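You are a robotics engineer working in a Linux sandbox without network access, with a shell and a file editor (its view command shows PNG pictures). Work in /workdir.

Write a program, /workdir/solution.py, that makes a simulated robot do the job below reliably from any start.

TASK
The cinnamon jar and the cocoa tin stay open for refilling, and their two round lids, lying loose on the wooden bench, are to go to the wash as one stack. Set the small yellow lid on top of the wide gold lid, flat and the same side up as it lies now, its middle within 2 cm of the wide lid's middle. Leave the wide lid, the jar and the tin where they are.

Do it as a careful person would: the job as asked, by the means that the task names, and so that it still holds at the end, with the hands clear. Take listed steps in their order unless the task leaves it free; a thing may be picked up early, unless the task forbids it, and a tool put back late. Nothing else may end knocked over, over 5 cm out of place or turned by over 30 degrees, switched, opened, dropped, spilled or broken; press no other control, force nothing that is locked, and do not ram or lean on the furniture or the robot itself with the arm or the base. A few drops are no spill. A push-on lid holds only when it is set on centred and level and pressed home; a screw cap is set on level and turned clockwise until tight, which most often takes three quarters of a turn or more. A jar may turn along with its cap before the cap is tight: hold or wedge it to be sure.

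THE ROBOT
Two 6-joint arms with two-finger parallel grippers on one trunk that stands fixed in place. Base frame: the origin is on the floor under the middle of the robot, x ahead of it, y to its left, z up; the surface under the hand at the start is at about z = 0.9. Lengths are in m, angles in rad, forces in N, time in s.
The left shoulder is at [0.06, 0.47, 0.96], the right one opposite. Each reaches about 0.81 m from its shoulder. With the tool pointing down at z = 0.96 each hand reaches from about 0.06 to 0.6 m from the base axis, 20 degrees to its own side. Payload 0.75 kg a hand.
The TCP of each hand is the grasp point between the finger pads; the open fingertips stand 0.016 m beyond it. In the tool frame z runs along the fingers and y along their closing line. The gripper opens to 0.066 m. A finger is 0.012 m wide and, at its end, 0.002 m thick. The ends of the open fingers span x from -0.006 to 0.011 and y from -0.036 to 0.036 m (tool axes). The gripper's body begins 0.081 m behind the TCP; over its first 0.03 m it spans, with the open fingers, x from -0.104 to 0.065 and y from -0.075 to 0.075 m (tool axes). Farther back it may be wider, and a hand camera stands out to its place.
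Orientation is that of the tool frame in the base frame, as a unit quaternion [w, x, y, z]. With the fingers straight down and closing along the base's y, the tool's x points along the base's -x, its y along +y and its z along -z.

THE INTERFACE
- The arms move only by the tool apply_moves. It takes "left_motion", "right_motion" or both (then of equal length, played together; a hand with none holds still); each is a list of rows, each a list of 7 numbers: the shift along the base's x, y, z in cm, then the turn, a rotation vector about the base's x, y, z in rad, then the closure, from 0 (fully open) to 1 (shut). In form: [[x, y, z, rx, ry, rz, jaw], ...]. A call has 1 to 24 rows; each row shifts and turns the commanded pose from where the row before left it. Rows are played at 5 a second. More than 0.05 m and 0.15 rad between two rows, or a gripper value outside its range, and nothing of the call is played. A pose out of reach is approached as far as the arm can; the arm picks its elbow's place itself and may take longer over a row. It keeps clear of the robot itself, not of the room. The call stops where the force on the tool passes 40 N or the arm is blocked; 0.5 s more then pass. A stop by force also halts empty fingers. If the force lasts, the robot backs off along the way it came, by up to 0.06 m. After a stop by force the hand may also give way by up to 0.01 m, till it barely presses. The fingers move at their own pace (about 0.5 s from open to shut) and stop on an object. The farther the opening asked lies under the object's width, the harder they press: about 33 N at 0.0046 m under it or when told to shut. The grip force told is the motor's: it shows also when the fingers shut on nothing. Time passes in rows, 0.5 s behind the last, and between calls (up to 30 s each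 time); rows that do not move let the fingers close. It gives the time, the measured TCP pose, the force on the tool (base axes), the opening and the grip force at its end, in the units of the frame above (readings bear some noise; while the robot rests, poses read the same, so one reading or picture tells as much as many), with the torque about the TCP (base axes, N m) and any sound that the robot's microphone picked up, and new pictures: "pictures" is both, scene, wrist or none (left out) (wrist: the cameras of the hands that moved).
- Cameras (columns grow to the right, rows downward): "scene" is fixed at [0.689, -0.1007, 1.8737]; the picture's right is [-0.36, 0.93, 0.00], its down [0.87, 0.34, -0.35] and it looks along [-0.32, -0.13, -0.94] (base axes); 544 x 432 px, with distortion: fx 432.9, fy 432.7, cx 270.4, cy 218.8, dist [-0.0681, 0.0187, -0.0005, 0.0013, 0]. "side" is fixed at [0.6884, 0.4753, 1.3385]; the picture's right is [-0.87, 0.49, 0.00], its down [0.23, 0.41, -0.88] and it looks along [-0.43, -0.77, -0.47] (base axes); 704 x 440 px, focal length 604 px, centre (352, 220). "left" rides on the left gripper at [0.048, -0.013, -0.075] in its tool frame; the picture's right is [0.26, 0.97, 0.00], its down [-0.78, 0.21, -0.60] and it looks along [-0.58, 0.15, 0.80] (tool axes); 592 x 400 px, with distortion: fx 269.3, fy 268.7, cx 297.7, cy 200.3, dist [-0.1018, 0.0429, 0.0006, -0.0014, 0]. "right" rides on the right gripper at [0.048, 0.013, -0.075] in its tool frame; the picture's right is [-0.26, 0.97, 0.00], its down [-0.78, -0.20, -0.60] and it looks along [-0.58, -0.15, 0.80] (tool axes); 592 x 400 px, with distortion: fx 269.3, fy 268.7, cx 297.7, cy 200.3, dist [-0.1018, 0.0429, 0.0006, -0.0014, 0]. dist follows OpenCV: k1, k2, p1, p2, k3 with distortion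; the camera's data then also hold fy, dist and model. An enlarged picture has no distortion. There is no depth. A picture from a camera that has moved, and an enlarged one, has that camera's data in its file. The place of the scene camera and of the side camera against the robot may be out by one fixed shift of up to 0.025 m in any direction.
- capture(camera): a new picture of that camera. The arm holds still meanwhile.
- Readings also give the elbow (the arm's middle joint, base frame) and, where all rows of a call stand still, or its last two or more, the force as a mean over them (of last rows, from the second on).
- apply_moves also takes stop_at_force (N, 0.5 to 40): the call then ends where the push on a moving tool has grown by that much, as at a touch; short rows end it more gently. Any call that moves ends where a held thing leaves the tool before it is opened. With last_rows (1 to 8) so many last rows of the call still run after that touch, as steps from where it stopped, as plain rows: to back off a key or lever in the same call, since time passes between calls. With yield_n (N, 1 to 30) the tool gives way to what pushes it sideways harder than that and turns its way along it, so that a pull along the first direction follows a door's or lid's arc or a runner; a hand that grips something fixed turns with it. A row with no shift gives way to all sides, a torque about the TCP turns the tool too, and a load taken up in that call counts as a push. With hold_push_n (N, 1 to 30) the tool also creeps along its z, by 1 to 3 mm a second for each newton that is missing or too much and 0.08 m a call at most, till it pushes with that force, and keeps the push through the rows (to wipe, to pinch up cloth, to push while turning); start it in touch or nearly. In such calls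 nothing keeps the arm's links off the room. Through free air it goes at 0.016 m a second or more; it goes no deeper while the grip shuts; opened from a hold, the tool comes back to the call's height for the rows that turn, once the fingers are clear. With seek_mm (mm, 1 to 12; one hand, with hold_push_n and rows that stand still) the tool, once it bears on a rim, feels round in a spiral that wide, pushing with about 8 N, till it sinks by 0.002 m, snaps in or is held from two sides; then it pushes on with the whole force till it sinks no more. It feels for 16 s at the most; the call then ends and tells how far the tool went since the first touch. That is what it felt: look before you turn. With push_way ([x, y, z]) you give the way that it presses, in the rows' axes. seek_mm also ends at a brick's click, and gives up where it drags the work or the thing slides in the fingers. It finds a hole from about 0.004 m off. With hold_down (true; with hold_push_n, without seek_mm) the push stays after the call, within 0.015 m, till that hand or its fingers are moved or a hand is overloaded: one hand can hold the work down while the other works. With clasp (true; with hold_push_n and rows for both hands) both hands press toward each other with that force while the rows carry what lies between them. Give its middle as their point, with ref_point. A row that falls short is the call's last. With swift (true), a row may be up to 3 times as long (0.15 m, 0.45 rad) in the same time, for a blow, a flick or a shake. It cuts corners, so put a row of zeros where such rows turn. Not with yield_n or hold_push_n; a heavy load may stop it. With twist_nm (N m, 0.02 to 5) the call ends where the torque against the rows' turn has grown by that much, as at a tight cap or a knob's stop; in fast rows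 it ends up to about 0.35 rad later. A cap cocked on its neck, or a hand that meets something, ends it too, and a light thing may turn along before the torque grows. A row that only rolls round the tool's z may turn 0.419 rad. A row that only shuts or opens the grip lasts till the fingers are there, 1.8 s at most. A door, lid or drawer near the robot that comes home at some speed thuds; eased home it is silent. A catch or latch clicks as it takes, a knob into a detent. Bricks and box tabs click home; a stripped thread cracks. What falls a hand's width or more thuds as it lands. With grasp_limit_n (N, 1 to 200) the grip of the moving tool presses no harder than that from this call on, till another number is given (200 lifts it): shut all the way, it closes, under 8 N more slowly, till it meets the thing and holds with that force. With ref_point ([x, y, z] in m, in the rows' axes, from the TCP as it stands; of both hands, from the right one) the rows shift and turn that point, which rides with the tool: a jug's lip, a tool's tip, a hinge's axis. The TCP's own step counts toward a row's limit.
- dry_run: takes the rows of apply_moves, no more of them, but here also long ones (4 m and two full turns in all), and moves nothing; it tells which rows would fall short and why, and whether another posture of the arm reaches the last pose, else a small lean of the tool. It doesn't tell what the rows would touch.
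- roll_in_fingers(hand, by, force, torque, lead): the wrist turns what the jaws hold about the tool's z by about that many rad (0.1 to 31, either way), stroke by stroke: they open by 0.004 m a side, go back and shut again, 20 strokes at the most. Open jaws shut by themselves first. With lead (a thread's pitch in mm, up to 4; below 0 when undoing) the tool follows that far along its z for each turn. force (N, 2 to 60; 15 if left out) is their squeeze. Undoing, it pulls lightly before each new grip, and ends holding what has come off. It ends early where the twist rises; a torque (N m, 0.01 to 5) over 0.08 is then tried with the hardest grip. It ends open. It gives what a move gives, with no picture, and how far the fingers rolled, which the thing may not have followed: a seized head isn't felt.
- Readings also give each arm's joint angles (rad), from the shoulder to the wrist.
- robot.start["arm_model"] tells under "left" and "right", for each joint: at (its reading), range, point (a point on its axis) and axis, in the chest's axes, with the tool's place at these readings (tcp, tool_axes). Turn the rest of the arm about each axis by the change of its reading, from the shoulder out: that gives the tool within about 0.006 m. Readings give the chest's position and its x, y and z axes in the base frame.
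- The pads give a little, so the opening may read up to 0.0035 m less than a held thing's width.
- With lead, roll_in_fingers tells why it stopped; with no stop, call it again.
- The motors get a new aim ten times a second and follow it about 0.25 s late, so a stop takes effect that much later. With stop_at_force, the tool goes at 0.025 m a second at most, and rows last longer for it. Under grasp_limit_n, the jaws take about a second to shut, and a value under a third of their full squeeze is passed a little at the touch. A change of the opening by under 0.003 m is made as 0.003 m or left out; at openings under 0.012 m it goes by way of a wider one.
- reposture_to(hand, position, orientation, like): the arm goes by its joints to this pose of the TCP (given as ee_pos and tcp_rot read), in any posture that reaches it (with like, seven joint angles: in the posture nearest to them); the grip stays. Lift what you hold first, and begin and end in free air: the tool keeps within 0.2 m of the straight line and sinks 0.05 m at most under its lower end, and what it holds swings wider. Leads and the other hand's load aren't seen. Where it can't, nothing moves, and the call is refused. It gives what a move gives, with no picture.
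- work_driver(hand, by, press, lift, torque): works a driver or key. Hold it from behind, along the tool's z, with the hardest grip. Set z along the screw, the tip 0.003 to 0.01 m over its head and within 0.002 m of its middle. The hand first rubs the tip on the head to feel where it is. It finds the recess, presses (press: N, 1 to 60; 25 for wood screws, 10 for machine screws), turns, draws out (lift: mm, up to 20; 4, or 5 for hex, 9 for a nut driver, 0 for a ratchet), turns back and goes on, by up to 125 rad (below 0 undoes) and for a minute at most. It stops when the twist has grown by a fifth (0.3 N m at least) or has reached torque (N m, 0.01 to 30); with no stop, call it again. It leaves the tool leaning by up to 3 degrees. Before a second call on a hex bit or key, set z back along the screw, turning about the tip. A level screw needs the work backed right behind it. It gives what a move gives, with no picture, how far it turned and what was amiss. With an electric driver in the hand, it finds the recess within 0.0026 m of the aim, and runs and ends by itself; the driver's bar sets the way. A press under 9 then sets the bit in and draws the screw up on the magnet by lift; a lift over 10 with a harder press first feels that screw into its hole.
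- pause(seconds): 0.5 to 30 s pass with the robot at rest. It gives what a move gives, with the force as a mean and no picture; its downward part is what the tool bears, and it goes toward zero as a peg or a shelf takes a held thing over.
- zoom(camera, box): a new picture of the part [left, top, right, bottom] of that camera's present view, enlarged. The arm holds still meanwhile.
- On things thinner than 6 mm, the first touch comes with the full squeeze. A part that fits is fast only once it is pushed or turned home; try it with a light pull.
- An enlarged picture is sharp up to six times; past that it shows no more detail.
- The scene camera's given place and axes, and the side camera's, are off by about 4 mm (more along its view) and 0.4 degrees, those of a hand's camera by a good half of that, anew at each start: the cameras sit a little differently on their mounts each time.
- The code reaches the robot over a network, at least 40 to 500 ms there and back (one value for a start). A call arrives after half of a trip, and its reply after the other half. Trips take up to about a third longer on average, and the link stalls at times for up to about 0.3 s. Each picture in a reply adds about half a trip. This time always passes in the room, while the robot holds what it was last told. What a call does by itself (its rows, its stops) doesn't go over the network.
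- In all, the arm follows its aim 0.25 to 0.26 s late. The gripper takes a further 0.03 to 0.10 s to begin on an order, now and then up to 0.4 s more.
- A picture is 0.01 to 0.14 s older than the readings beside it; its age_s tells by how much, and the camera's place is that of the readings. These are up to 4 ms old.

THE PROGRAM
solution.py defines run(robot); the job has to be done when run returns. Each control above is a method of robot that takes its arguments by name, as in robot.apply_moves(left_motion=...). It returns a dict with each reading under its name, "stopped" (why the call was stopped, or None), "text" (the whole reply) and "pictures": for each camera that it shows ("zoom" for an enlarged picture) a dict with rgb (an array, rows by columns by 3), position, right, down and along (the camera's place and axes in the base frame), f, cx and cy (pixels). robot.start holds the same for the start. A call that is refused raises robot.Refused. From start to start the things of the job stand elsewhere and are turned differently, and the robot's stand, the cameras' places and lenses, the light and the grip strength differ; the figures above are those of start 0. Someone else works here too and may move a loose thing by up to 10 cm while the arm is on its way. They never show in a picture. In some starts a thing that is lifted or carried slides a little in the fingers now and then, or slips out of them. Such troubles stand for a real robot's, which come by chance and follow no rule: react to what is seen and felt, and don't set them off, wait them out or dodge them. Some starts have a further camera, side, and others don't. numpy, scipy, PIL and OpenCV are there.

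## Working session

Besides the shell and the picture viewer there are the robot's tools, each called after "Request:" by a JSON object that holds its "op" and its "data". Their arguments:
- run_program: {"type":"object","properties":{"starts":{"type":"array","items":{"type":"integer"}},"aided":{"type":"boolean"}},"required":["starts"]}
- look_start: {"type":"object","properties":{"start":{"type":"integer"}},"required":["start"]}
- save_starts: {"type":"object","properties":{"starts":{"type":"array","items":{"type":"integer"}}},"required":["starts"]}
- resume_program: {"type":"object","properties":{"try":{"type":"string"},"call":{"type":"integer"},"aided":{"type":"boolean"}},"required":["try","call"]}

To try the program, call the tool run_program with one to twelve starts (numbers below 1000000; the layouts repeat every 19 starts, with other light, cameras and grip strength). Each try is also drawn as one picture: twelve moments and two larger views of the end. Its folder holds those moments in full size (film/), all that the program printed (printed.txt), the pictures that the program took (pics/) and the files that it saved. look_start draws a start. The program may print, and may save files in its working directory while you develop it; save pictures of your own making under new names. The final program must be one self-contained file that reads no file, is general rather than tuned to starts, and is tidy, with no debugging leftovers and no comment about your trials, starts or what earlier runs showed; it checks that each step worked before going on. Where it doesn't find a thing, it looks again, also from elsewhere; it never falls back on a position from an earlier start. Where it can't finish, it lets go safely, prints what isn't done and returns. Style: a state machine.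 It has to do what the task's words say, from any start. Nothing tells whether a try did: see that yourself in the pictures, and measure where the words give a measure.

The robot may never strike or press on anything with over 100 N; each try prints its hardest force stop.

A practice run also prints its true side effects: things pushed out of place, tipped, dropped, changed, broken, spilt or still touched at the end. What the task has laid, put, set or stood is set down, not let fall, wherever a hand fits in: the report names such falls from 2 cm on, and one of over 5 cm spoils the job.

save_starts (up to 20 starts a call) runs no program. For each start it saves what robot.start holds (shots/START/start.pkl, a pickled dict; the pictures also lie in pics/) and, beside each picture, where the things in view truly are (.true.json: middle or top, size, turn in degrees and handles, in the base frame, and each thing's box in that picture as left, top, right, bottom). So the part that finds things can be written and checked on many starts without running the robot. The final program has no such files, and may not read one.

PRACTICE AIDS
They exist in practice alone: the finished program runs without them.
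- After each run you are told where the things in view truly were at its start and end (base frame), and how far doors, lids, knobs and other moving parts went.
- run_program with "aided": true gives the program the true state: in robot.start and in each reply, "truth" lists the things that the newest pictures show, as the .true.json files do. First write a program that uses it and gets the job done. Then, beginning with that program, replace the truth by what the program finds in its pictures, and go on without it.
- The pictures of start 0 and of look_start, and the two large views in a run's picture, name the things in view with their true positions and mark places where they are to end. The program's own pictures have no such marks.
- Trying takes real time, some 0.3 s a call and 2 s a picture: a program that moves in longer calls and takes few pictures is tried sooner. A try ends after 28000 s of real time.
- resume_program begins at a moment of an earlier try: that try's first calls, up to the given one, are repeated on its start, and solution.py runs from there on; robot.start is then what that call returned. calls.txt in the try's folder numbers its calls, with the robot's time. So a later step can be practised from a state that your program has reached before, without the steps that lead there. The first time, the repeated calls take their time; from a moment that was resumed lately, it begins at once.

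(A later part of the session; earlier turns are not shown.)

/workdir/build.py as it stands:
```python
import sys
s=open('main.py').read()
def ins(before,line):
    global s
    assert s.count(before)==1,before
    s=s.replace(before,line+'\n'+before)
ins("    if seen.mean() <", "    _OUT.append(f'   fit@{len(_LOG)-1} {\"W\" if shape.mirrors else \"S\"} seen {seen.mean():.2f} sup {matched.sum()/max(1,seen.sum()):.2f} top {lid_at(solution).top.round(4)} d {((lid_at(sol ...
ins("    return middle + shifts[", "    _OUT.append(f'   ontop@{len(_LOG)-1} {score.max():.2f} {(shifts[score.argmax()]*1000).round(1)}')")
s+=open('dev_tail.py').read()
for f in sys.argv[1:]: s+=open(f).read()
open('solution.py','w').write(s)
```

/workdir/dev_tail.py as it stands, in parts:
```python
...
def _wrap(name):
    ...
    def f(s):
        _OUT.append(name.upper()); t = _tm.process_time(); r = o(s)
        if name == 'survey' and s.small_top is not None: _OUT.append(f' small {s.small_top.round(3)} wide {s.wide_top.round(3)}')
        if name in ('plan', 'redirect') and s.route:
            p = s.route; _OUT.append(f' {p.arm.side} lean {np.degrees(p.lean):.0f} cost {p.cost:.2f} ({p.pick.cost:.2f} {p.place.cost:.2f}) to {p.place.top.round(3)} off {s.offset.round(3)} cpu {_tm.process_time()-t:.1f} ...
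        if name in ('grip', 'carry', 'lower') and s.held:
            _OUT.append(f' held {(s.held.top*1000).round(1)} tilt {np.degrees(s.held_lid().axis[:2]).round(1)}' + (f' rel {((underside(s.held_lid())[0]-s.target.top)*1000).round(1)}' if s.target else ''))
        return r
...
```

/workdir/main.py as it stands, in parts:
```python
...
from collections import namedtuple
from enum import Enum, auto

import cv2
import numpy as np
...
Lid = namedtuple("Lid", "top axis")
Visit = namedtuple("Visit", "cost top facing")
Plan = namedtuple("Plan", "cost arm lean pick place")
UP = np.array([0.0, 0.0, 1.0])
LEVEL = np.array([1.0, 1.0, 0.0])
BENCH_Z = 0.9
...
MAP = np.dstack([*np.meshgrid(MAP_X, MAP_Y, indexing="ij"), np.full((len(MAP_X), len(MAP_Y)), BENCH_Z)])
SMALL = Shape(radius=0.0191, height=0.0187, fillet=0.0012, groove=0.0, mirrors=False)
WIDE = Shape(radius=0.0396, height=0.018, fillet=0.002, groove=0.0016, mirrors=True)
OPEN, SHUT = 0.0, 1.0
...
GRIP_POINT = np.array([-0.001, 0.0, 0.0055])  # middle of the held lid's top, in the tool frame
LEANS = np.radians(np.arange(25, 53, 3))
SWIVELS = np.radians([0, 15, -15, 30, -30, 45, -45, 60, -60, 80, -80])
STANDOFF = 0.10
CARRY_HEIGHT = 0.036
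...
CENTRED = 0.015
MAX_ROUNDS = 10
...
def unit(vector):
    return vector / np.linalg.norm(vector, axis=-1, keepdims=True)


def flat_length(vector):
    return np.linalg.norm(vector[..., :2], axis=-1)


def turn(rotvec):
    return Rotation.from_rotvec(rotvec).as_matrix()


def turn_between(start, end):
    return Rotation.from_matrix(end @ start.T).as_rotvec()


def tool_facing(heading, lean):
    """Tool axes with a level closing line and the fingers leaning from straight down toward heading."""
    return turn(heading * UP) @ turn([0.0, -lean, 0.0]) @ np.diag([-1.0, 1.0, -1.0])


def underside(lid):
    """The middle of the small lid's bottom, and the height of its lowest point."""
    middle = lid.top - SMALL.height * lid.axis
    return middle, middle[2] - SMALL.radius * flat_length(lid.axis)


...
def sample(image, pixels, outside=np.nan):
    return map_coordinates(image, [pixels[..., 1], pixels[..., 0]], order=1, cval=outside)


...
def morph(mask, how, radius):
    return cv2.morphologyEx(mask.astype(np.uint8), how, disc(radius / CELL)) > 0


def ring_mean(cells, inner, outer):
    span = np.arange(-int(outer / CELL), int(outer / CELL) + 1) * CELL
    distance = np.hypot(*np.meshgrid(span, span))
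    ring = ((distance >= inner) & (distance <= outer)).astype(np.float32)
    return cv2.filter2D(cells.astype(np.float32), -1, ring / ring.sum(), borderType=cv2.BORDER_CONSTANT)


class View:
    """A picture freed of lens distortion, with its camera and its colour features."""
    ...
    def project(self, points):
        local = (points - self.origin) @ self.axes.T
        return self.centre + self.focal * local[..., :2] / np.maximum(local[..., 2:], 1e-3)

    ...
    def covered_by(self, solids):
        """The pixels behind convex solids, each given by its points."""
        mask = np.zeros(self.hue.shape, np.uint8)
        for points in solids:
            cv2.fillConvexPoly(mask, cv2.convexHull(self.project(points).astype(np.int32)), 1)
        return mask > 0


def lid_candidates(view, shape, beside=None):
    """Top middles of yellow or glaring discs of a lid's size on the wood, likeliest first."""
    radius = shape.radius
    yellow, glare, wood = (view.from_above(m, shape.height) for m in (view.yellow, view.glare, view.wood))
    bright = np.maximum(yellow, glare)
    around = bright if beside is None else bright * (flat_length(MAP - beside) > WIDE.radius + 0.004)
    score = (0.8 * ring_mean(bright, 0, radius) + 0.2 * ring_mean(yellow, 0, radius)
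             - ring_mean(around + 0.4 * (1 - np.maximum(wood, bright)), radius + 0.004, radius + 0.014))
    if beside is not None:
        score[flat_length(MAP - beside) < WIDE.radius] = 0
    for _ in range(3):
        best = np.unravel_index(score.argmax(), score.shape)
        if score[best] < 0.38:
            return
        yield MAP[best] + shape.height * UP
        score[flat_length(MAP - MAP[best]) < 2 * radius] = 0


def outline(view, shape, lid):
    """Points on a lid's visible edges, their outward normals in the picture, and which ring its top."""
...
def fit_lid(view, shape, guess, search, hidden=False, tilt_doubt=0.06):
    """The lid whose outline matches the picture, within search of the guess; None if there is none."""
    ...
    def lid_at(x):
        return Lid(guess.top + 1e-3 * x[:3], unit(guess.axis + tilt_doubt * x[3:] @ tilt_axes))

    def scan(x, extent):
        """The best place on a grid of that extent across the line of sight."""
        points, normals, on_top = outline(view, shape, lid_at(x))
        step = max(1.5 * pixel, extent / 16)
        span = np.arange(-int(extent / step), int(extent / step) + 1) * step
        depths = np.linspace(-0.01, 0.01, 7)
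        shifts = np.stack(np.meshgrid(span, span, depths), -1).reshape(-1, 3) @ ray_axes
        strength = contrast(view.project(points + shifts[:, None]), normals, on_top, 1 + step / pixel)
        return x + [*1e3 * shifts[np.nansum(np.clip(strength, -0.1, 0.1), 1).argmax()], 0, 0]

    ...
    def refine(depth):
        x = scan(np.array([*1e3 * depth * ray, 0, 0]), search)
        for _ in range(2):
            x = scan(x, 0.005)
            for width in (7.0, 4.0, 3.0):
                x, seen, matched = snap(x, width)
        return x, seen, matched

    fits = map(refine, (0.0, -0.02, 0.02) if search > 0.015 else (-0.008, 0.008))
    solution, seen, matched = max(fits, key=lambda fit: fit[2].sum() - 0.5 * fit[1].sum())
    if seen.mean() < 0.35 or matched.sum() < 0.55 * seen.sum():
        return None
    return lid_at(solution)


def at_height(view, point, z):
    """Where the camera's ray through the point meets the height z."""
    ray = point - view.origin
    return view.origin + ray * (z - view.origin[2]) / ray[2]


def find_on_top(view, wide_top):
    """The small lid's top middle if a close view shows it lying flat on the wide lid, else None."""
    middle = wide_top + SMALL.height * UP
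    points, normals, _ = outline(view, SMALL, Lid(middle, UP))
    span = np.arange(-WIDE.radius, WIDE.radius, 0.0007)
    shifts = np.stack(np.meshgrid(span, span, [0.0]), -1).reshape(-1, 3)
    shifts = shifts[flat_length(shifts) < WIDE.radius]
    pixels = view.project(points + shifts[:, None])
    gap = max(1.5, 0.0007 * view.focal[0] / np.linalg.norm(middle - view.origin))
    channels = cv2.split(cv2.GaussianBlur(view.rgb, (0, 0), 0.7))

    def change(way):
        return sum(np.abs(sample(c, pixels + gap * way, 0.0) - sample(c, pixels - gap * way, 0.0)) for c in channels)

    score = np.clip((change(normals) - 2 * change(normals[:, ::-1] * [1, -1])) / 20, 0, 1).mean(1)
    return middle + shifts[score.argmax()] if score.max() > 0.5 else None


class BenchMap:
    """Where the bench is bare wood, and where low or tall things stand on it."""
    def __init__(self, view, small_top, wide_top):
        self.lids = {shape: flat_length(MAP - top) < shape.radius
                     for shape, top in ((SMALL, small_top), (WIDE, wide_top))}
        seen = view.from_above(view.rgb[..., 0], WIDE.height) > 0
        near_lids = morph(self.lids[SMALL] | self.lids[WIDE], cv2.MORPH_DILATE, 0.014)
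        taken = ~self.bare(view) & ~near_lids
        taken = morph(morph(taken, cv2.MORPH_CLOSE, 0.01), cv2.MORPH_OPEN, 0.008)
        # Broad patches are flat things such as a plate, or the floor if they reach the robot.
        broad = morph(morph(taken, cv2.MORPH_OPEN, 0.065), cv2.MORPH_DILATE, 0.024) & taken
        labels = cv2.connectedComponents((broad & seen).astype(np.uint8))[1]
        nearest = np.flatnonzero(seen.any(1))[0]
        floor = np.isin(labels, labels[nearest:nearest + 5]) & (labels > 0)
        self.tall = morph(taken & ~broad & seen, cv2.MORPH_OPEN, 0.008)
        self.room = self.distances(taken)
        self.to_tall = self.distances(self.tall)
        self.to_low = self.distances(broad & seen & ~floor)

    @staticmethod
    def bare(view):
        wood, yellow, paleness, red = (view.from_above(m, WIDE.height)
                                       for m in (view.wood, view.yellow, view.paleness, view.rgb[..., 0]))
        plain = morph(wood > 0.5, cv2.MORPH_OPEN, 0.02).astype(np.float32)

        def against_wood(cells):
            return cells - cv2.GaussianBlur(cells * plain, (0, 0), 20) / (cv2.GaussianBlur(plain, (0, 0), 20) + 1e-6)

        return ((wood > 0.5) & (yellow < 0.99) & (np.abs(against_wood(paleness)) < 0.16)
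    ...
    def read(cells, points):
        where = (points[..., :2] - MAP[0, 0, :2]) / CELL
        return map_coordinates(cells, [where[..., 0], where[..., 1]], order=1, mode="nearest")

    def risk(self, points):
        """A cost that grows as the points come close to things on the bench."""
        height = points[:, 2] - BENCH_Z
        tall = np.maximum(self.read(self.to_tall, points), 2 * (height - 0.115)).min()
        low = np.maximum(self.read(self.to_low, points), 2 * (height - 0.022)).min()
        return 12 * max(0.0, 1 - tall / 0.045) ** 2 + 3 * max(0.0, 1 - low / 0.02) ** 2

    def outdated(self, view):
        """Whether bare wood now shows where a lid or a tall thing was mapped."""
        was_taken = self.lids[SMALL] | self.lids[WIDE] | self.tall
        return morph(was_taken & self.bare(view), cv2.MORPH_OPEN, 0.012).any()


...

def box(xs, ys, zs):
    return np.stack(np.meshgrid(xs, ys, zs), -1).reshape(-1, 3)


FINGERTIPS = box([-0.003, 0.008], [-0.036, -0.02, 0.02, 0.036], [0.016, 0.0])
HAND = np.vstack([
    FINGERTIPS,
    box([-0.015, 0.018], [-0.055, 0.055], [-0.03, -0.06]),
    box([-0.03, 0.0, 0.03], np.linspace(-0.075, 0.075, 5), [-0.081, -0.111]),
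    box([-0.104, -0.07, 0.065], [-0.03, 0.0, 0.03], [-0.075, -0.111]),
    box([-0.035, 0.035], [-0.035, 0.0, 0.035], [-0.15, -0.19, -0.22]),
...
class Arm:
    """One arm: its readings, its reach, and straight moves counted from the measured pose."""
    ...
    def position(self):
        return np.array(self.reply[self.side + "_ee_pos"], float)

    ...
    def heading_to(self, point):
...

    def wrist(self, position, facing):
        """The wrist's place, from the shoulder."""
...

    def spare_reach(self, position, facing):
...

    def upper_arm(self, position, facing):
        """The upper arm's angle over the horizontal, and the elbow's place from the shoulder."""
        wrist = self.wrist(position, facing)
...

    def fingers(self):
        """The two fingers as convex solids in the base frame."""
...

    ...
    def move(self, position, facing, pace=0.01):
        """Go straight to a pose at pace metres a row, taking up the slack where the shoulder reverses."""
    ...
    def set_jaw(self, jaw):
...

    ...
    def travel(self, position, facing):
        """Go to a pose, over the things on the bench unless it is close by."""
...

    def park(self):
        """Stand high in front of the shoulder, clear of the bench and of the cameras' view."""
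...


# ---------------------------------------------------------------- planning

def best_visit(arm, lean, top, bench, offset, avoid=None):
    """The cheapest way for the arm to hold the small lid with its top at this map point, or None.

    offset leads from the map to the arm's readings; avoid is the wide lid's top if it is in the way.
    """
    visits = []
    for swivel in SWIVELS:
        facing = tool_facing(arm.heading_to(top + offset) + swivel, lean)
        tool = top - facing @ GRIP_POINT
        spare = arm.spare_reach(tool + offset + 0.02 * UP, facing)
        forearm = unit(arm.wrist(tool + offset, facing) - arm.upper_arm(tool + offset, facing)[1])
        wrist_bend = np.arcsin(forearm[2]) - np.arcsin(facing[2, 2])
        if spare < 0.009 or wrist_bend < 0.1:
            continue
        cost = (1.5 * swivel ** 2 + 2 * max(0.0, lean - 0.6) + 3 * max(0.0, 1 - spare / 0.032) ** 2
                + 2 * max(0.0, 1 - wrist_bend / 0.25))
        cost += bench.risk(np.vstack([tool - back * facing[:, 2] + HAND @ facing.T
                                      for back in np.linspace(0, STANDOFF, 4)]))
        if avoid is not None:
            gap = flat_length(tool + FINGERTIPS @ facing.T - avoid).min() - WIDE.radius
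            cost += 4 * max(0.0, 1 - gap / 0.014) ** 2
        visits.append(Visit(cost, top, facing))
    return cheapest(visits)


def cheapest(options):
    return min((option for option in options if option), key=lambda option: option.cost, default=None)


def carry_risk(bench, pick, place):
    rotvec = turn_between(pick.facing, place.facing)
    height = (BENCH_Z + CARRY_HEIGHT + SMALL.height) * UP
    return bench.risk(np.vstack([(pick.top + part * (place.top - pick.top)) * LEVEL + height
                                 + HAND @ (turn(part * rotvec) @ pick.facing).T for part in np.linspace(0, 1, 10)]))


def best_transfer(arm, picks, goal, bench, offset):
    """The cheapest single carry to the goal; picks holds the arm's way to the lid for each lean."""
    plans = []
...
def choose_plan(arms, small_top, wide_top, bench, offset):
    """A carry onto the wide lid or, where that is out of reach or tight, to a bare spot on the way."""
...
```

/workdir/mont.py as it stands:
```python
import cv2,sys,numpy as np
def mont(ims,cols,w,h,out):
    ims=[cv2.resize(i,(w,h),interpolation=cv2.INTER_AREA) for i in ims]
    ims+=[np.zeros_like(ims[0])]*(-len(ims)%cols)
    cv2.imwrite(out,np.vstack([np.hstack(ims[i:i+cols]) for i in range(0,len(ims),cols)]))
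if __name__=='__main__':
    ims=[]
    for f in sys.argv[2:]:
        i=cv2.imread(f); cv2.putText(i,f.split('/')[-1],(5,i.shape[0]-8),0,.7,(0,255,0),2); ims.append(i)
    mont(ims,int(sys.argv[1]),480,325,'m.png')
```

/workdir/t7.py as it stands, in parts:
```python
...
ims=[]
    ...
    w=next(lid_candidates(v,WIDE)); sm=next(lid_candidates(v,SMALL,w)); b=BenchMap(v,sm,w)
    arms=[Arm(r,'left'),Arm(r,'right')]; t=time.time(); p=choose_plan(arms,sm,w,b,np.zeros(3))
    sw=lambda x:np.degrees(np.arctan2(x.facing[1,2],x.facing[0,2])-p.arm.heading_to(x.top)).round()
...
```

View /workdir/m.png

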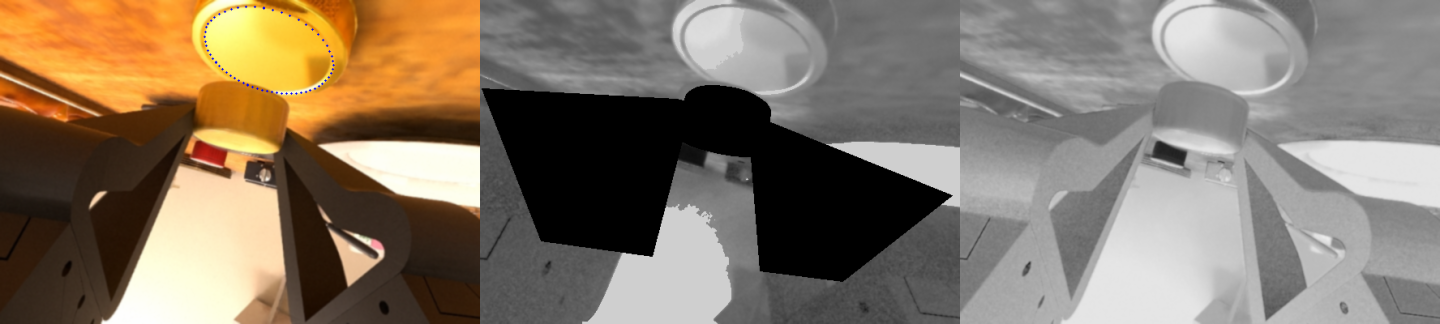

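```bash
cd /workdir && python3 - <<'EOF'
s=open('/workdir/main.py').read()
def rep(a,b):
    global s
    assert s.count(a)==1,(s.count(a),a)
    s=s.replace(a,b)
rep('''    fits = map(refine, (0.0, -0.02, 0.02) if search > 0.015 else (-0.008, 0.008))
    solution, seen, matched = max(fits, key=lambda fit: fit[2].sum() - 0.5 * fit[1].sum())
''','''    def merit(fit):
        x, seen, matched = fit
        points, normals, _ = outline(view, shape, lid_at(x))
        gold_outside = sample(view.yellow, view.project(points) + 0.003 / pixel * normals, 0.0)
        return matched.sum() - 0.5 * seen.sum() - shape.mirrors * gold_outside[seen].sum()

    depths = (0.0, -0.02, 0.02) if search > 0.015 else (-0.008, 0.008)
    solution, seen, matched = max(map(refine, depths), key=merit)
''')
rep('''        depths = np.linspace(-0.01, 0.01, 7)
        shifts = np.stack(np.meshgrid(span, span, depths), -1).reshape(-1, 3) @ ray_axes
''','''        shifts = box(span, span, np.linspace(-0.01, 0.01, 7)) @ ray_axes
''')
rep('''def box(xs, ys, zs):
    return np.stack(np.meshgrid(xs, ys, zs), -1).reshape(-1, 3)


''','')
rep('''def turn(rotvec):''','''def box(xs, ys, zs):
    return np.stack(np.meshgrid(xs, ys, zs), -1).reshape(-1, 3)


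def turn(rotvec):''')
rep("    shifts = np.stack(np.meshgrid(span, span, [0.0]), -1).reshape(-1, 3)\n","    shifts = box(span, span, [0.0])\n")
# candidates beside the wide lid
rep('''    bright = np.maximum(yellow, glare)
    around = bright if beside is None else bright * (flat_length(MAP - beside) > WIDE.radius + 0.004)
    score = (0.8 * ring_mean(bright, 0, radius) + 0.2 * ring_mean(yellow, 0, radius)
             - ring_mean(around + 0.4 * (1 - np.maximum(wood, bright)), radius + 0.004, radius + 0.014))
    if beside is not None:
        score[flat_length(MAP - beside) < WIDE.radius] = 0
''','''    if beside is not None:
        known = flat_length(MAP - beside) < WIDE.radius + 0.003
        yellow[known], glare[known], wood[known] = 0, 0, 1
    bright = np.maximum(yellow, glare)
    score = (0.8 * ring_mean(bright, 0, radius) + 0.2 * ring_mean(yellow, 0, radius)
             - ring_mean(bright + 0.4 * (1 - np.maximum(wood, bright)), radius + 0.004, radius + 0.014))
''')
open('/workdir/main.py','w').write(s)
EOF
python3 t9.py 'runs/006*' | awk '{print $1,$2,$0}' | sed 's/.*: *//' | cut -c1-80; grep -n "Refused" -r start0 2>/dev/null | head -3; python3 - <<'EOF'
import pickle
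L=pickle.load(open('/workdir/runs/006_start15/log.pkl','rb'))
print(L[28][2]['text']); print([k for k in L[28][2]])
EOF
```

```text
29 n8 med [ 0.   0.1 -0.1] spread [0.  0.1 0.1] 0.66s
31 n8 med [ 0.1  0.1 -0.1] spread [0.1 0.  0.1] 0.65s
33 n8 med [ 0.   0.1 -0. ] spread [0.1 0.1 0. ] 0.72s
29 n8 med [-3.6  0.8  7.5] spread [1.4 0.1 0.1] 0.80s
31 n8 med [ 0.3 -0.1 -0.5] spread [0.1 0.  0.3] 0.75s
33 n8 med [ 0.2 -0.3 -0.1] spread [0.1 0.1 0.1] 0.83s
32 n8 med [-7.1 -3.7  4.6] spread [0.1 0.1 0.1] 0.56s
34 n8 med [-0.1  0.3 -0.5] spread [0.1 0.2 0.4] 0.79s
36 n8 med [ 0.3  1.7 -1.7] spread [0.3 1.6 1.6] 0.80s
30 n8 med [-0.9  1.1  1.8] spread [0.1 0.  0.1] 0.80s
32 n8 med [ 0.3 -0.2 -0.1] spread [0.1 0.  0. ] 0.61s
34 n8 med [ 0.2 -0.1 -0. ] spread [0.2 0.1 0.1] 0.72s
36 n8 med [ 0.3 -0.1  0.2] spread [0.2 0.  0.3] 0.54s
29 n8 med [ 0.1  0.1 -0.2] spread [0.1 0.1 0.2] 0.66s
31 n8 med [ 0.1 -0.1 -0.1] spread [0.1 0.1 0.1] 0.40s
33 n8 med [ 0.1  0.  -0.2] spread [0.1 0.  0.1] 0.37s
35 n8 med [ 0.1  0.  -0.1] spread [0.1 0.  0.2] 0.33s
30 n8 med [-0.3  0.2  0.3] spread [0.  0.1 0.1] 0.54s
32 n8 med [ 0.1 -0.1 -0.2] spread [0.2 0.  0.1] 0.35s
34 n8 med [ 0.2 -0.1 -0.2] spread [0.3 0.1 0.1] 0.32s
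36 n8 med [ 0.3 -0.2 -0.1] spread [0.1 0.1 0.1] 0.33s
time_s: 32.7
left_ee_pos: [0.2679, 0.4206, 1.139]
left_tcp_rot: [-0.005, 0.12, 0.993, 0.0]
left_force: [2.6, -0.5, 1.0]
left_mean force: [3.62, -0.67, 1.49]
left_torque: [-0.04, 0.08, -0.03]
left_grip_width: 0.0661
left_gripper_force: 0.1
left_joint angles: [0.232, -0.438, 0.0, 1.733, 0.002, 1.857, -0.009]
left_elbow: [-0.011, 0.4869, 1.257]
right_ee_pos: [0.4948, -0.1304, 0.9266]
right_tcp_rot: [0.42, -0.072, 0.905, -0.007]
right_force: [-4.5, -3.8, 2.7]
right_mean force: [-6.84, -6.77, 2.66]
right_torque: [-0.06, -0.07, 0.0]
right_grip_width: 0.0384
right_gripper_force: 16.3
right_joint angles: [0.862, 0.421, 0.0, 1.688, -1.089, 0.663, 1.477]
right_elbow: [0.175, -0.3359, 1.21]
right joints allow a turn about the tool's z of: [1.571, -4.538]
chest position: [0.0, 0.0001, 0.9601]
chest axes: [[1.0, 0.0, 0.0], [0.0, 1.0, 0.0], [0.0, 0.0, 1.0]]
['stopped', 'text', 'time_s', 'left_ee_pos', 'left_tcp_rot', 'left_force', 'left_mean force', 'left_torque', 'left_grip_width', 'left_gripper_force', 'left_joint angles', 'left_elbow', 'right_ee_pos', 'right_tcp_rot', 'right_force', 'right_mean force', 'right_torque', 'right_grip_width', 'right_gripper_force', 'right_joint angles', 'right_elbow', "right joints allow a turn about the tool's z of", 'chest position', 'chest axes', 'pictures']
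```

```bash
cd /workdir && cp main.py main_v1.py && python3 - <<'EOF'
s=open('/workdir/main.py').read()
def rep(a,b):
    global s
    assert s.count(a)==1,(s.count(a),a)
    s=s.replace(a,b)
rep('''def underside(lid):
    """The middle of the small lid's bottom, and the height of its lowest point."""
    middle = lid.top - SMALL.height * lid.axis
    return middle, middle[2] - SMALL.radius * flat_length(lid.axis)
''','''def levelled(facing, axis):
    """The tool axes rolled till the closing line is square to a lid's axis."""
    return turn(-np.clip(facing[:, 1] @ axis, -0.1, 0.1) * unit(np.cross(facing[:, 1], UP))) @ facing


def way_down(lid, face):
    """The shift that centres the small lid over a face, and the gap under its lowest point."""
    way = face.top - (lid.top - SMALL.height * lid.axis)
    height = -way @ face.axis
    return way + height * face.axis, height - SMALL.radius * np.linalg.norm(np.cross(lid.axis, face.axis))
''')
a=s.index("# ---------------------------------------------------------------- planning")
s=s[:a]+'''# ---------------------------------------------------------------- planning

def cheapest(options):
    return min((option for option in options if option), key=lambda option: option.cost, default=None)


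class Planner:
    """Chooses the arm and the hand's attitude at pick and place.

    offset leads from the map to the arm's readings; tried holds earlier picks, which are shunned.
    """

    def __init__(self, bench, offset, tried):
        self.bench, self.offset, self.tried = bench, offset, tried

    def visit(self, arm, lean, top):
        """The cheapest way for the arm to hold the small lid with its top at this map point, or None."""
        visits = []
        for swivel in SWIVELS:
            facing = tool_facing(arm.heading_to(top + self.offset) + swivel, lean)
            tool = top - facing @ GRIP_POINT
            reading = tool + self.offset
            spare = arm.spare_reach(reading + 0.02 * UP, facing)
            forearm = unit(arm.wrist(reading, facing) - arm.upper_arm(reading, facing)[1])
            wrist_bend = np.arcsin(forearm[2]) - np.arcsin(facing[2, 2])
            if spare < 0.009 or wrist_bend < 0.1:
                continue
            cost = (1.5 * swivel ** 2 + 2 * max(0.0, lean - 0.6) + 3 * shortfall(spare, 0.032) ** 2
                    + 2 * shortfall(wrist_bend, 0.25))
            cost += self.bench.risk(np.vstack([tool - back * facing[:, 2] + HAND @ facing.T
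                                               for back in np.linspace(0, STANDOFF, 4)]))
            if not self.bench.on_wide(top):
                gap = flat_length(tool + FINGERTIPS @ facing.T - self.bench.wide_top).min() - WIDE.radius
                cost += 4 * shortfall(gap, 0.014) ** 2
            cost += sum(flat_length(top - old.top) < 0.01 and np.linalg.norm(turn_between(facing, old.facing)) < 0.2
                        for old in self.tried)
            visits.append(Visit(cost, top, facing))
        return cheapest(visits)

    def carry_risk(self, pick, place):
        rotvec = turn_between(pick.facing, place.facing)
        height = (BENCH_Z + CARRY_HEIGHT + SMALL.height) * UP
        return self.bench.risk(np.vstack([(pick.top + part * (place.top - pick.top)) * LEVEL + height
                                          + HAND @ (turn(part * rotvec) @ pick.facing).T
                                          for part in np.linspace(0, 1, 10)]))

    def transfer(self, arms, start, goal):
        """The cheapest single carry between two places of the small lid's top."""
        plans = []
        for arm, lean in product(arms, LEANS):
            place = self.visit(arm, lean, goal)
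            pick = place and self.visit(arm, lean, start)
            if pick:
                cost = pick.cost + place.cost + self.carry_risk(pick, place) + 0.7 * arm.parked
                plans.append(Plan(cost, arm, lean, pick, place))
        return cheapest(plans)

    def choose(self, arms):
        """A carry onto the wide lid or, where that is out of reach or tight, to a bare spot on the way."""
        small_top, stack_top = self.bench.small_top, self.bench.wide_top + SMALL.height * UP
        options = [self.transfer(arms, small_top, stack_top)]
        if options[0] and options[0].cost < 5:
            return options[0]
        spots = (MAP + SMALL.height * UP)[::20, ::20][self.bench.room[::20, ::20] > 0.06]
        spots = spots[(flat_length(spots - stack_top) > 0.1) & (flat_length(spots - small_top) > 0.04)]
        for spot in spots[np.argsort(flat_length(spots - stack_top) + flat_length(spots - small_top))[:12]]:
            first, second = self.transfer(arms, small_top, spot), self.transfer(arms, spot, stack_top)
            if first and second:
                options.append(first._replace(cost=first.cost + second.cost + 1.5))
        return cheapest(options)


# ---------------------------------------------------------------- the job

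class State(Enum):
    SURVEY = auto()
    PLAN = auto()
    REACH = auto()
    ALIGN = auto()
    GRIP = auto()
    LIFT = auto()
    CARRY = auto()
    REDIRECT = auto()
    LOWER = auto()
    RELEASE = auto()
    WITHDRAW = auto()
    DONE = auto()
    FAILED = auto()


class Job:
    """The state machine: each state is a method that does one step, checks it and names the next."""

    def __init__(self, robot):
        self.robot = robot
        self.arms = [Arm(robot, "left"), Arm(robot, "right")]
        self.arm = self.arms[0]
        self.bench = self.route = self.trouble = None
        self.tried = []            # the pick of each earlier round
        self.redirects = 0
        self.offset = np.zeros(3)  # from the map to the arm's readings
        self.sighted = False       # whether the hand's camera has measured that offset in this round
        self.target = None         # the small lid before the grip, then the face that it is to stand on
        self.held = None           # the small lid in the tool frame

    def run(self):
        state = State.SURVEY
        while state not in (State.DONE, State.FAILED):
            state = getattr(self, state.name.lower())()
        return state

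    def setback(self, trouble, then):
        self.trouble = trouble
        print(f"Setback: {trouble}.")
        return then

    @property
    def stacking(self):
        return self.bench.on_wide(self.route.place.top)

    # ---- looking

    def capture(self, camera):
        return View(self.robot.capture(camera=camera)["pictures"][camera])

    def close_up(self, camera, view, point):
        half = 0.075 * view.focal / np.linalg.norm(point - view.origin)
        size = view.hue.shape[::-1]
        corners = np.clip([view.project(point) - half, view.project(point) + half], 0, size)
        return View(self.robot.zoom(camera=camera, box=[int(c) for c in corners.ravel()])["pictures"]["zoom"])

    def find(self, camera, view, shape, beside=None):
        """A lid's top middle on the bench and the close-up that confirms it, or two Nones."""
        for top in lid_candidates(view, shape, beside):
            close = self.close_up(camera, view, top)
            lid = fit_lid(close, shape, Lid(top, UP), 0.012)
            if lid and np.linalg.norm(lid.top - top) < 0.2 * np.linalg.norm(top - view.origin):
                return at_height(close, lid.top, top[2]), close
        return None, None

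    def viewpoints(self):
        """Cameras to search with, one after the other; the hands go out to look if the fixed ones fail."""
        yield "scene"
        if "side" in self.robot.start["pictures"]:
            yield "side"
        for arm in self.arms:
            for heading, distance in ((0.8, 0.42), (1.05, 0.48), (0.75, 0.54), (0.5, 0.46)):
                heading *= -np.sign(arm.shoulder[1])
                place = arm.shoulder + [distance * np.cos(heading), distance * np.sin(heading), 0.16]
                if arm.travel(place, tool_facing(heading, 0.45)):
                    yield arm.side
            arm.park()
        yield "scene"

    def held_lid(self):
        return Lid(self.arm.position + self.arm.facing @ self.held.top, self.arm.facing @ self.held.axis)

    def sight(self, shape, guess, search, past=None):
        """A lid as the hand's camera shows it past the fingers and past the small lid, if given; or None."""
        view = self.capture(self.arm.side)
        solids = self.arm.fingers() + ([outline(view, SMALL, past)[0]] if past else [])
        lid = fit_lid(view, shape, guess, search, view.covered_by(solids), 0.06 if shape is WIDE else 0.12)
        return lid if lid and abs(lid.top[2] - guess.top[2]) < 0.025 else None

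    def sight_small(self, guess, search):
        """On gold the small lid has too little contrast, so there its place follows from the wide lid's."""
        if not self.bench.on_wide(self.bench.small_top):
            return self.sight(SMALL, guess, search)
        perch = self.bench.small_top - self.bench.wide_top
        wide = self.sight(WIDE, Lid(guess.top - perch, guess.axis), search, guess)
        return wide and Lid(wide.top + turn(np.cross(UP, wide.axis)) @ perch, wide.axis)

    # ---- states

    def survey(self):
        """With the hands clear, find both lids and tell whether they are stacked."""
        for arm in sorted(self.arms, key=lambda arm: arm is not self.arm):
            arm.park()
        if self.route:
            self.tried.append(self.route.pick)
        small = wide = overview = None
        for camera in self.viewpoints():
            view = self.capture(camera)
            overview = overview or view
            wide_here, close = self.find(camera, view, WIDE)
            small_here = find_on_top(close, wide_here) if close else None
            if small_here is not None and flat_length(small_here - wide_here) < CENTRED:
                print(f"The lids are stacked, {1000 * flat_length(small_here - wide_here):.0f} mm off centre.")
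                return State.DONE
            if small_here is None:
                small_here, _ = self.find(camera, view, SMALL, wide_here)
            small = small if small_here is None else small_here
            wide = wide if wide_here is None else wide_here
            if small is not None and wide is not None:
                break
        else:
            return self.setback(f"no camera shows the {'wide' if wide is None else 'small'} lid", State.FAILED)
        if len(self.tried) >= MAX_ROUNDS:
            return self.setback(f"{MAX_ROUNDS} rounds did not stack the lids", State.FAILED)
        self.bench, self.sighted, self.redirects = BenchMap(overview, small, wide), False, 0
        return State.PLAN

    def plan(self):
        self.route = Planner(self.bench, self.offset, self.tried).choose(self.arms)
        if not self.route:
            return self.setback("a lid lies out of reach", State.FAILED)
        self.arm = self.route.arm
        for arm in self.arms:
            if arm is not self.arm:
                arm.park()
        return State.REACH

    def reach(self):
        """Stand off from the small lid and find it with the hand's camera."""
        facing = self.route.pick.facing
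        guess = Lid(self.bench.small_top + self.offset, UP)
        if not self.arm.travel(guess.top - facing @ GRIP_POINT - STANDOFF * facing[:, 2] + 0.015 * UP, facing):
            return self.setback("the hand did not get to the small lid", State.SURVEY)
        if self.bench.outdated(self.capture("scene")):
            return self.setback("something on the bench has moved", State.SURVEY)
        self.target = self.sight_small(guess, 0.045)
        if not self.target:
            return self.setback("the hand's camera does not show the small lid", State.SURVEY)
        self.offset = self.target.top - self.bench.small_top
        if self.sighted:
            return State.ALIGN
        self.sighted = True
        return State.PLAN

    def align(self):
        """Close in along the fingers, looking after each step, till the lid lies between the pads."""
        facing = levelled(self.route.pick.facing, self.target.axis)
        ahead = np.cross(facing[:, 1], UP)
        stages = [0.055, 0.028, 0.011, 0.0]
        for tries in range(10):
            if not self.arm.move(self.target.top - facing @ GRIP_POINT - stages[0] * facing[:, 2], facing):
                return self.setback("the hand was stopped near the small lid", State.WITHDRAW)
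            self.target = self.sight_small(self.target, 0.012)
            if not self.target:
                return self.setback("the small lid is no longer before the fingers", State.WITHDRAW)
            error = self.target.top - self.arm.position - self.arm.facing @ GRIP_POINT
            if len(stages) > 1:
                if abs(error @ facing[:, 1]) < 0.007:
                    stages.pop(0)
            elif max(abs(error @ ahead), abs(error[2]), abs(error @ facing[:, 1]) / 2) < 0.001 + 0.0005 * tries:
                return State.GRIP
        return self.setback("the fingers did not settle round the small lid", State.WITHDRAW)

    def grip(self):
        """Shut the fingers, which centres the lid on their closing line."""
        self.offset = self.target.top - self.bench.small_top
        self.held = Lid((self.target.top - self.arm.position) @ self.arm.facing * [1, 0, 1],
                        self.target.axis @ self.arm.facing)
        self.arm.set_jaw(SHUT)
        if abs(self.arm.opening - 2 * SMALL.radius) > 0.005:
            return self.setback("the fingers did not shut across the small lid", State.RELEASE)
        return State.LIFT

    def lift(self):
        facing = self.arm.facing
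        goal = self.arm.position + (BENCH_Z + SMALL.height + CARRY_HEIGHT - self.bench.small_top[2]) * UP
        for _ in range(3):
            self.arm.move(goal, facing)
            if not self.arm.holding:
                return self.setback("the small lid left the fingers as it was lifted", State.WITHDRAW)
            if self.arm.position[2] > goal[2] - 0.005:
                break
        return State.CARRY

    def carry(self):
        """Bring the lid over its place, and find the wide lid under it."""
        place = self.route.place
        self.target = Lid(place.top + self.offset - SMALL.height * UP, UP)
        top = place.top * LEVEL + (BENCH_Z + SMALL.height + CARRY_HEIGHT) * UP + self.offset
        goal = top - place.facing @ self.held.top - 0.016 * unit(place.facing[:, 2] * LEVEL)
        arrived = self.arm.move(goal, place.facing, pace=0.02)
        if not self.arm.holding:
            return self.setback("the small lid left the fingers on the way", State.WITHDRAW)
        if not arrived:
            return self.setback("the hand was stopped on the way", State.REDIRECT)
        if self.stacking:
            self.target = self.sight(WIDE, self.target, 0.03, self.held_lid())
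            if not self.target:
                return self.setback("the wide lid is not under the hand", State.REDIRECT)
        return State.LOWER

    def redirect(self):
        """Head for where the wide lid is now; failing that, put the small lid back for a new survey."""
        self.redirects += 1
        if self.redirects > 3:
            self.target = Lid(self.held_lid().top * LEVEL + (BENCH_Z + self.offset[2]) * UP, UP)
            return State.LOWER
        planner = Planner(self.bench, self.offset, [])
        wide, _ = self.find("scene", self.capture("scene"), WIDE) if self.redirects < 3 else (None, None)
        place = None
        if wide is not None:
            self.bench.wide_top = wide
            place = planner.visit(self.arm, self.route.lean, wide + SMALL.height * UP)
        if not place or place.cost + planner.carry_risk(self.route.place, place) > 4:
            place = self.route.pick
        self.route = self.route._replace(place=place)
        return State.CARRY

    def lower(self):
        """Go down in steps, looking after each, till the lid stands."""
        facing = levelled(self.arm.facing, self.target.axis)
        ahead = unit(facing[:, 2] * LEVEL)
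        press = 0.002 if self.stacking else 0.005
        for _ in range(8):
            aside, gap = way_down(self.held_lid(), self.target)
            last = gap < 0.011 and flat_length(aside) < 0.012
            shift = aside - (gap + press) * self.target.axis
            if not last:
                shift += (0.007 + press) * UP - 0.005 * ahead
            before = self.arm.position
            moved = self.arm.move(before + shift, facing, pace=0.005)
            if not self.arm.holding:
                return self.setback("the small lid left the fingers as it was lowered", State.WITHDRAW)
            if self.stacking:
                self.target = self.sight(WIDE, self.target, 0.012, self.held_lid()) or self.target
            borne = not moved or before[2] - self.arm.position[2] < -0.3 * shift[2]
            if last and (borne or way_down(self.held_lid(), self.target)[1] < 0.0025 - press):
                break
        return State.RELEASE

    def release(self):
        for _ in range(3):
            self.arm.set_jaw(OPEN)
            if self.arm.opening > 2 * SMALL.radius + 0.015:
                return State.WITHDRAW
        return self.setback("the fingers do not open", State.FAILED)

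    def withdraw(self):
        """Rise off the lids, then back away along the fingers."""
        facing = self.arm.facing
        self.arm.move(self.arm.position + 0.02 * UP - 0.015 * facing[:, 2], facing)
        self.arm.jaw = OPEN
        self.arm.move(self.arm.position - 0.07 * facing[:, 2], facing, pace=0.02)
        return State.SURVEY


def run(robot):
    job = Job(robot)
    state = job.run()
    for arm in job.arms:
        arm.park()
    if state is State.FAILED:
        print(f"Not done: the small lid is not seen on the middle of the wide lid; {job.trouble}.")
'''
rep("from enum import Enum, auto\n","from enum import Enum, auto\nfrom itertools import product\n")
rep('''def box(xs, ys, zs):''','''def shortfall(value, wanted):
    return max(0.0, 1 - value / wanted)


def box(xs, ys, zs):''')
rep("12 * max(0.0, 1 - tall / 0.045) ** 2 + 3 * max(0.0, 1 - low / 0.02) ** 2","12 * shortfall(tall, 0.045) ** 2 + 3 * shortfall(low, 0.02) ** 2")
rep('''        self.lids = {shape: flat_length(MAP - top) < shape.radius
                     for shape, top in ((SMALL, small_top), (WIDE, wide_top))}
''','''        self.small_top, self.wide_top = small_top, wide_top
        self.lids = (flat_length(MAP - small_top) < SMALL.radius) | self.on_wide(MAP)
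''')
rep("morph(self.lids[SMALL] | self.lids[WIDE], cv2","morph(self.lids, cv2")
rep('''        was_taken = self.lids[SMALL] | self.lids[WIDE] | self.tall
        return morph(was_taken & self.bare(view)''','''        return morph((self.lids | self.tall) & self.bare(view)''')
rep('''    @staticmethod
    def bare(view):''','''    def on_wide(self, points):
        return flat_length(points - self.wide_top) < WIDE.radius

    @staticmethod
    def bare(view):''')
open('/workdir/main.py','w').write(s)
t=open('/workdir/dev_tail.py').read()
t=t.replace("s.small_top is not None: _OUT.append(f' small {s.small_top.round(3)} wide {s.wide_top.round(3)}')","s.bench: _OUT.append(f' small {s.bench.small_top.round(3)} wide {s.bench.wide_top.round(3)}')")
t=t.replace("((underside(s.held_lid())[0]-s.target.top)*1000).round(1)","(np.r_[way_down(s.held_lid(),s.target)]*1000).round(1)")
open('/workdir/dev_tail.py','w').write(t)
t=open('/workdir/t7.py').read().replace("choose_plan(arms,sm,w,b,np.zeros(3))","Planner(b,np.zeros(3),[]).choose(arms)").replace("solution","main")
open('/workdir/t7.py','w').write(t)
EOF
python3 build.py && python3 t7.py $(seq 0 19)
```

```text
0 right 46.0 1.89 0.99 0.89 0.0 -0.0  False 0.1
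1 right 43.0 1.66 1.24 0.30 -45.0 -0.0  False 0.1
2 left 34.0 0.93 0.00 0.93 0.0 45.0  False 0.1
3 right 40.0 7.36 3.96 0.81 80.0 30.0  False 0.9
4 right 37.0 0.18 0.09 0.09 0.0 0.0  False 0.1
5 right 40.0 0.77 0.20 0.57 -0.0 0.0  False 0.1
6 left 37.0 0.19 0.10 0.09 -0.0 -0.0  False 0.1
7 left 49.0 1.11 0.60 0.51 0.0 0.0  False 0.1
8 right 40.0 0.69 0.20 0.49 0.0 0.0  False 0.1
9 left 46.0 0.92 0.52 0.41 0.0 0.0  False 0.1
10 left 34.0 0.23 0.23 0.00 -15.0 0.0  False 0.1
11 left 52.0 4.57 0.98 2.88 -15.0 60.0  False 0.1
12 right 31.0 4.11 2.15 1.06 -60.0 45.0  False 0.1
13 left 37.0 0.23 0.14 0.09 0.0 0.0  False 0.1
14 right 43.0 1.05 0.51 0.54 0.0 15.0  False 0.1
15 right 46.0 2.41 1.08 1.05 -0.0 15.0  False 0.1
16 right 43.0 1.36 0.30 1.06 -0.0 0.0  False 0.1
17 left 52.0 1.23 0.62 0.62 0.0 -0.0  False 0.1
18 right 43.0 1.01 0.49 0.46 -15.0 0.0  False 0.1
19 right 43.0 0.76 0.40 0.35 0.0 0.0  False 0.1
```

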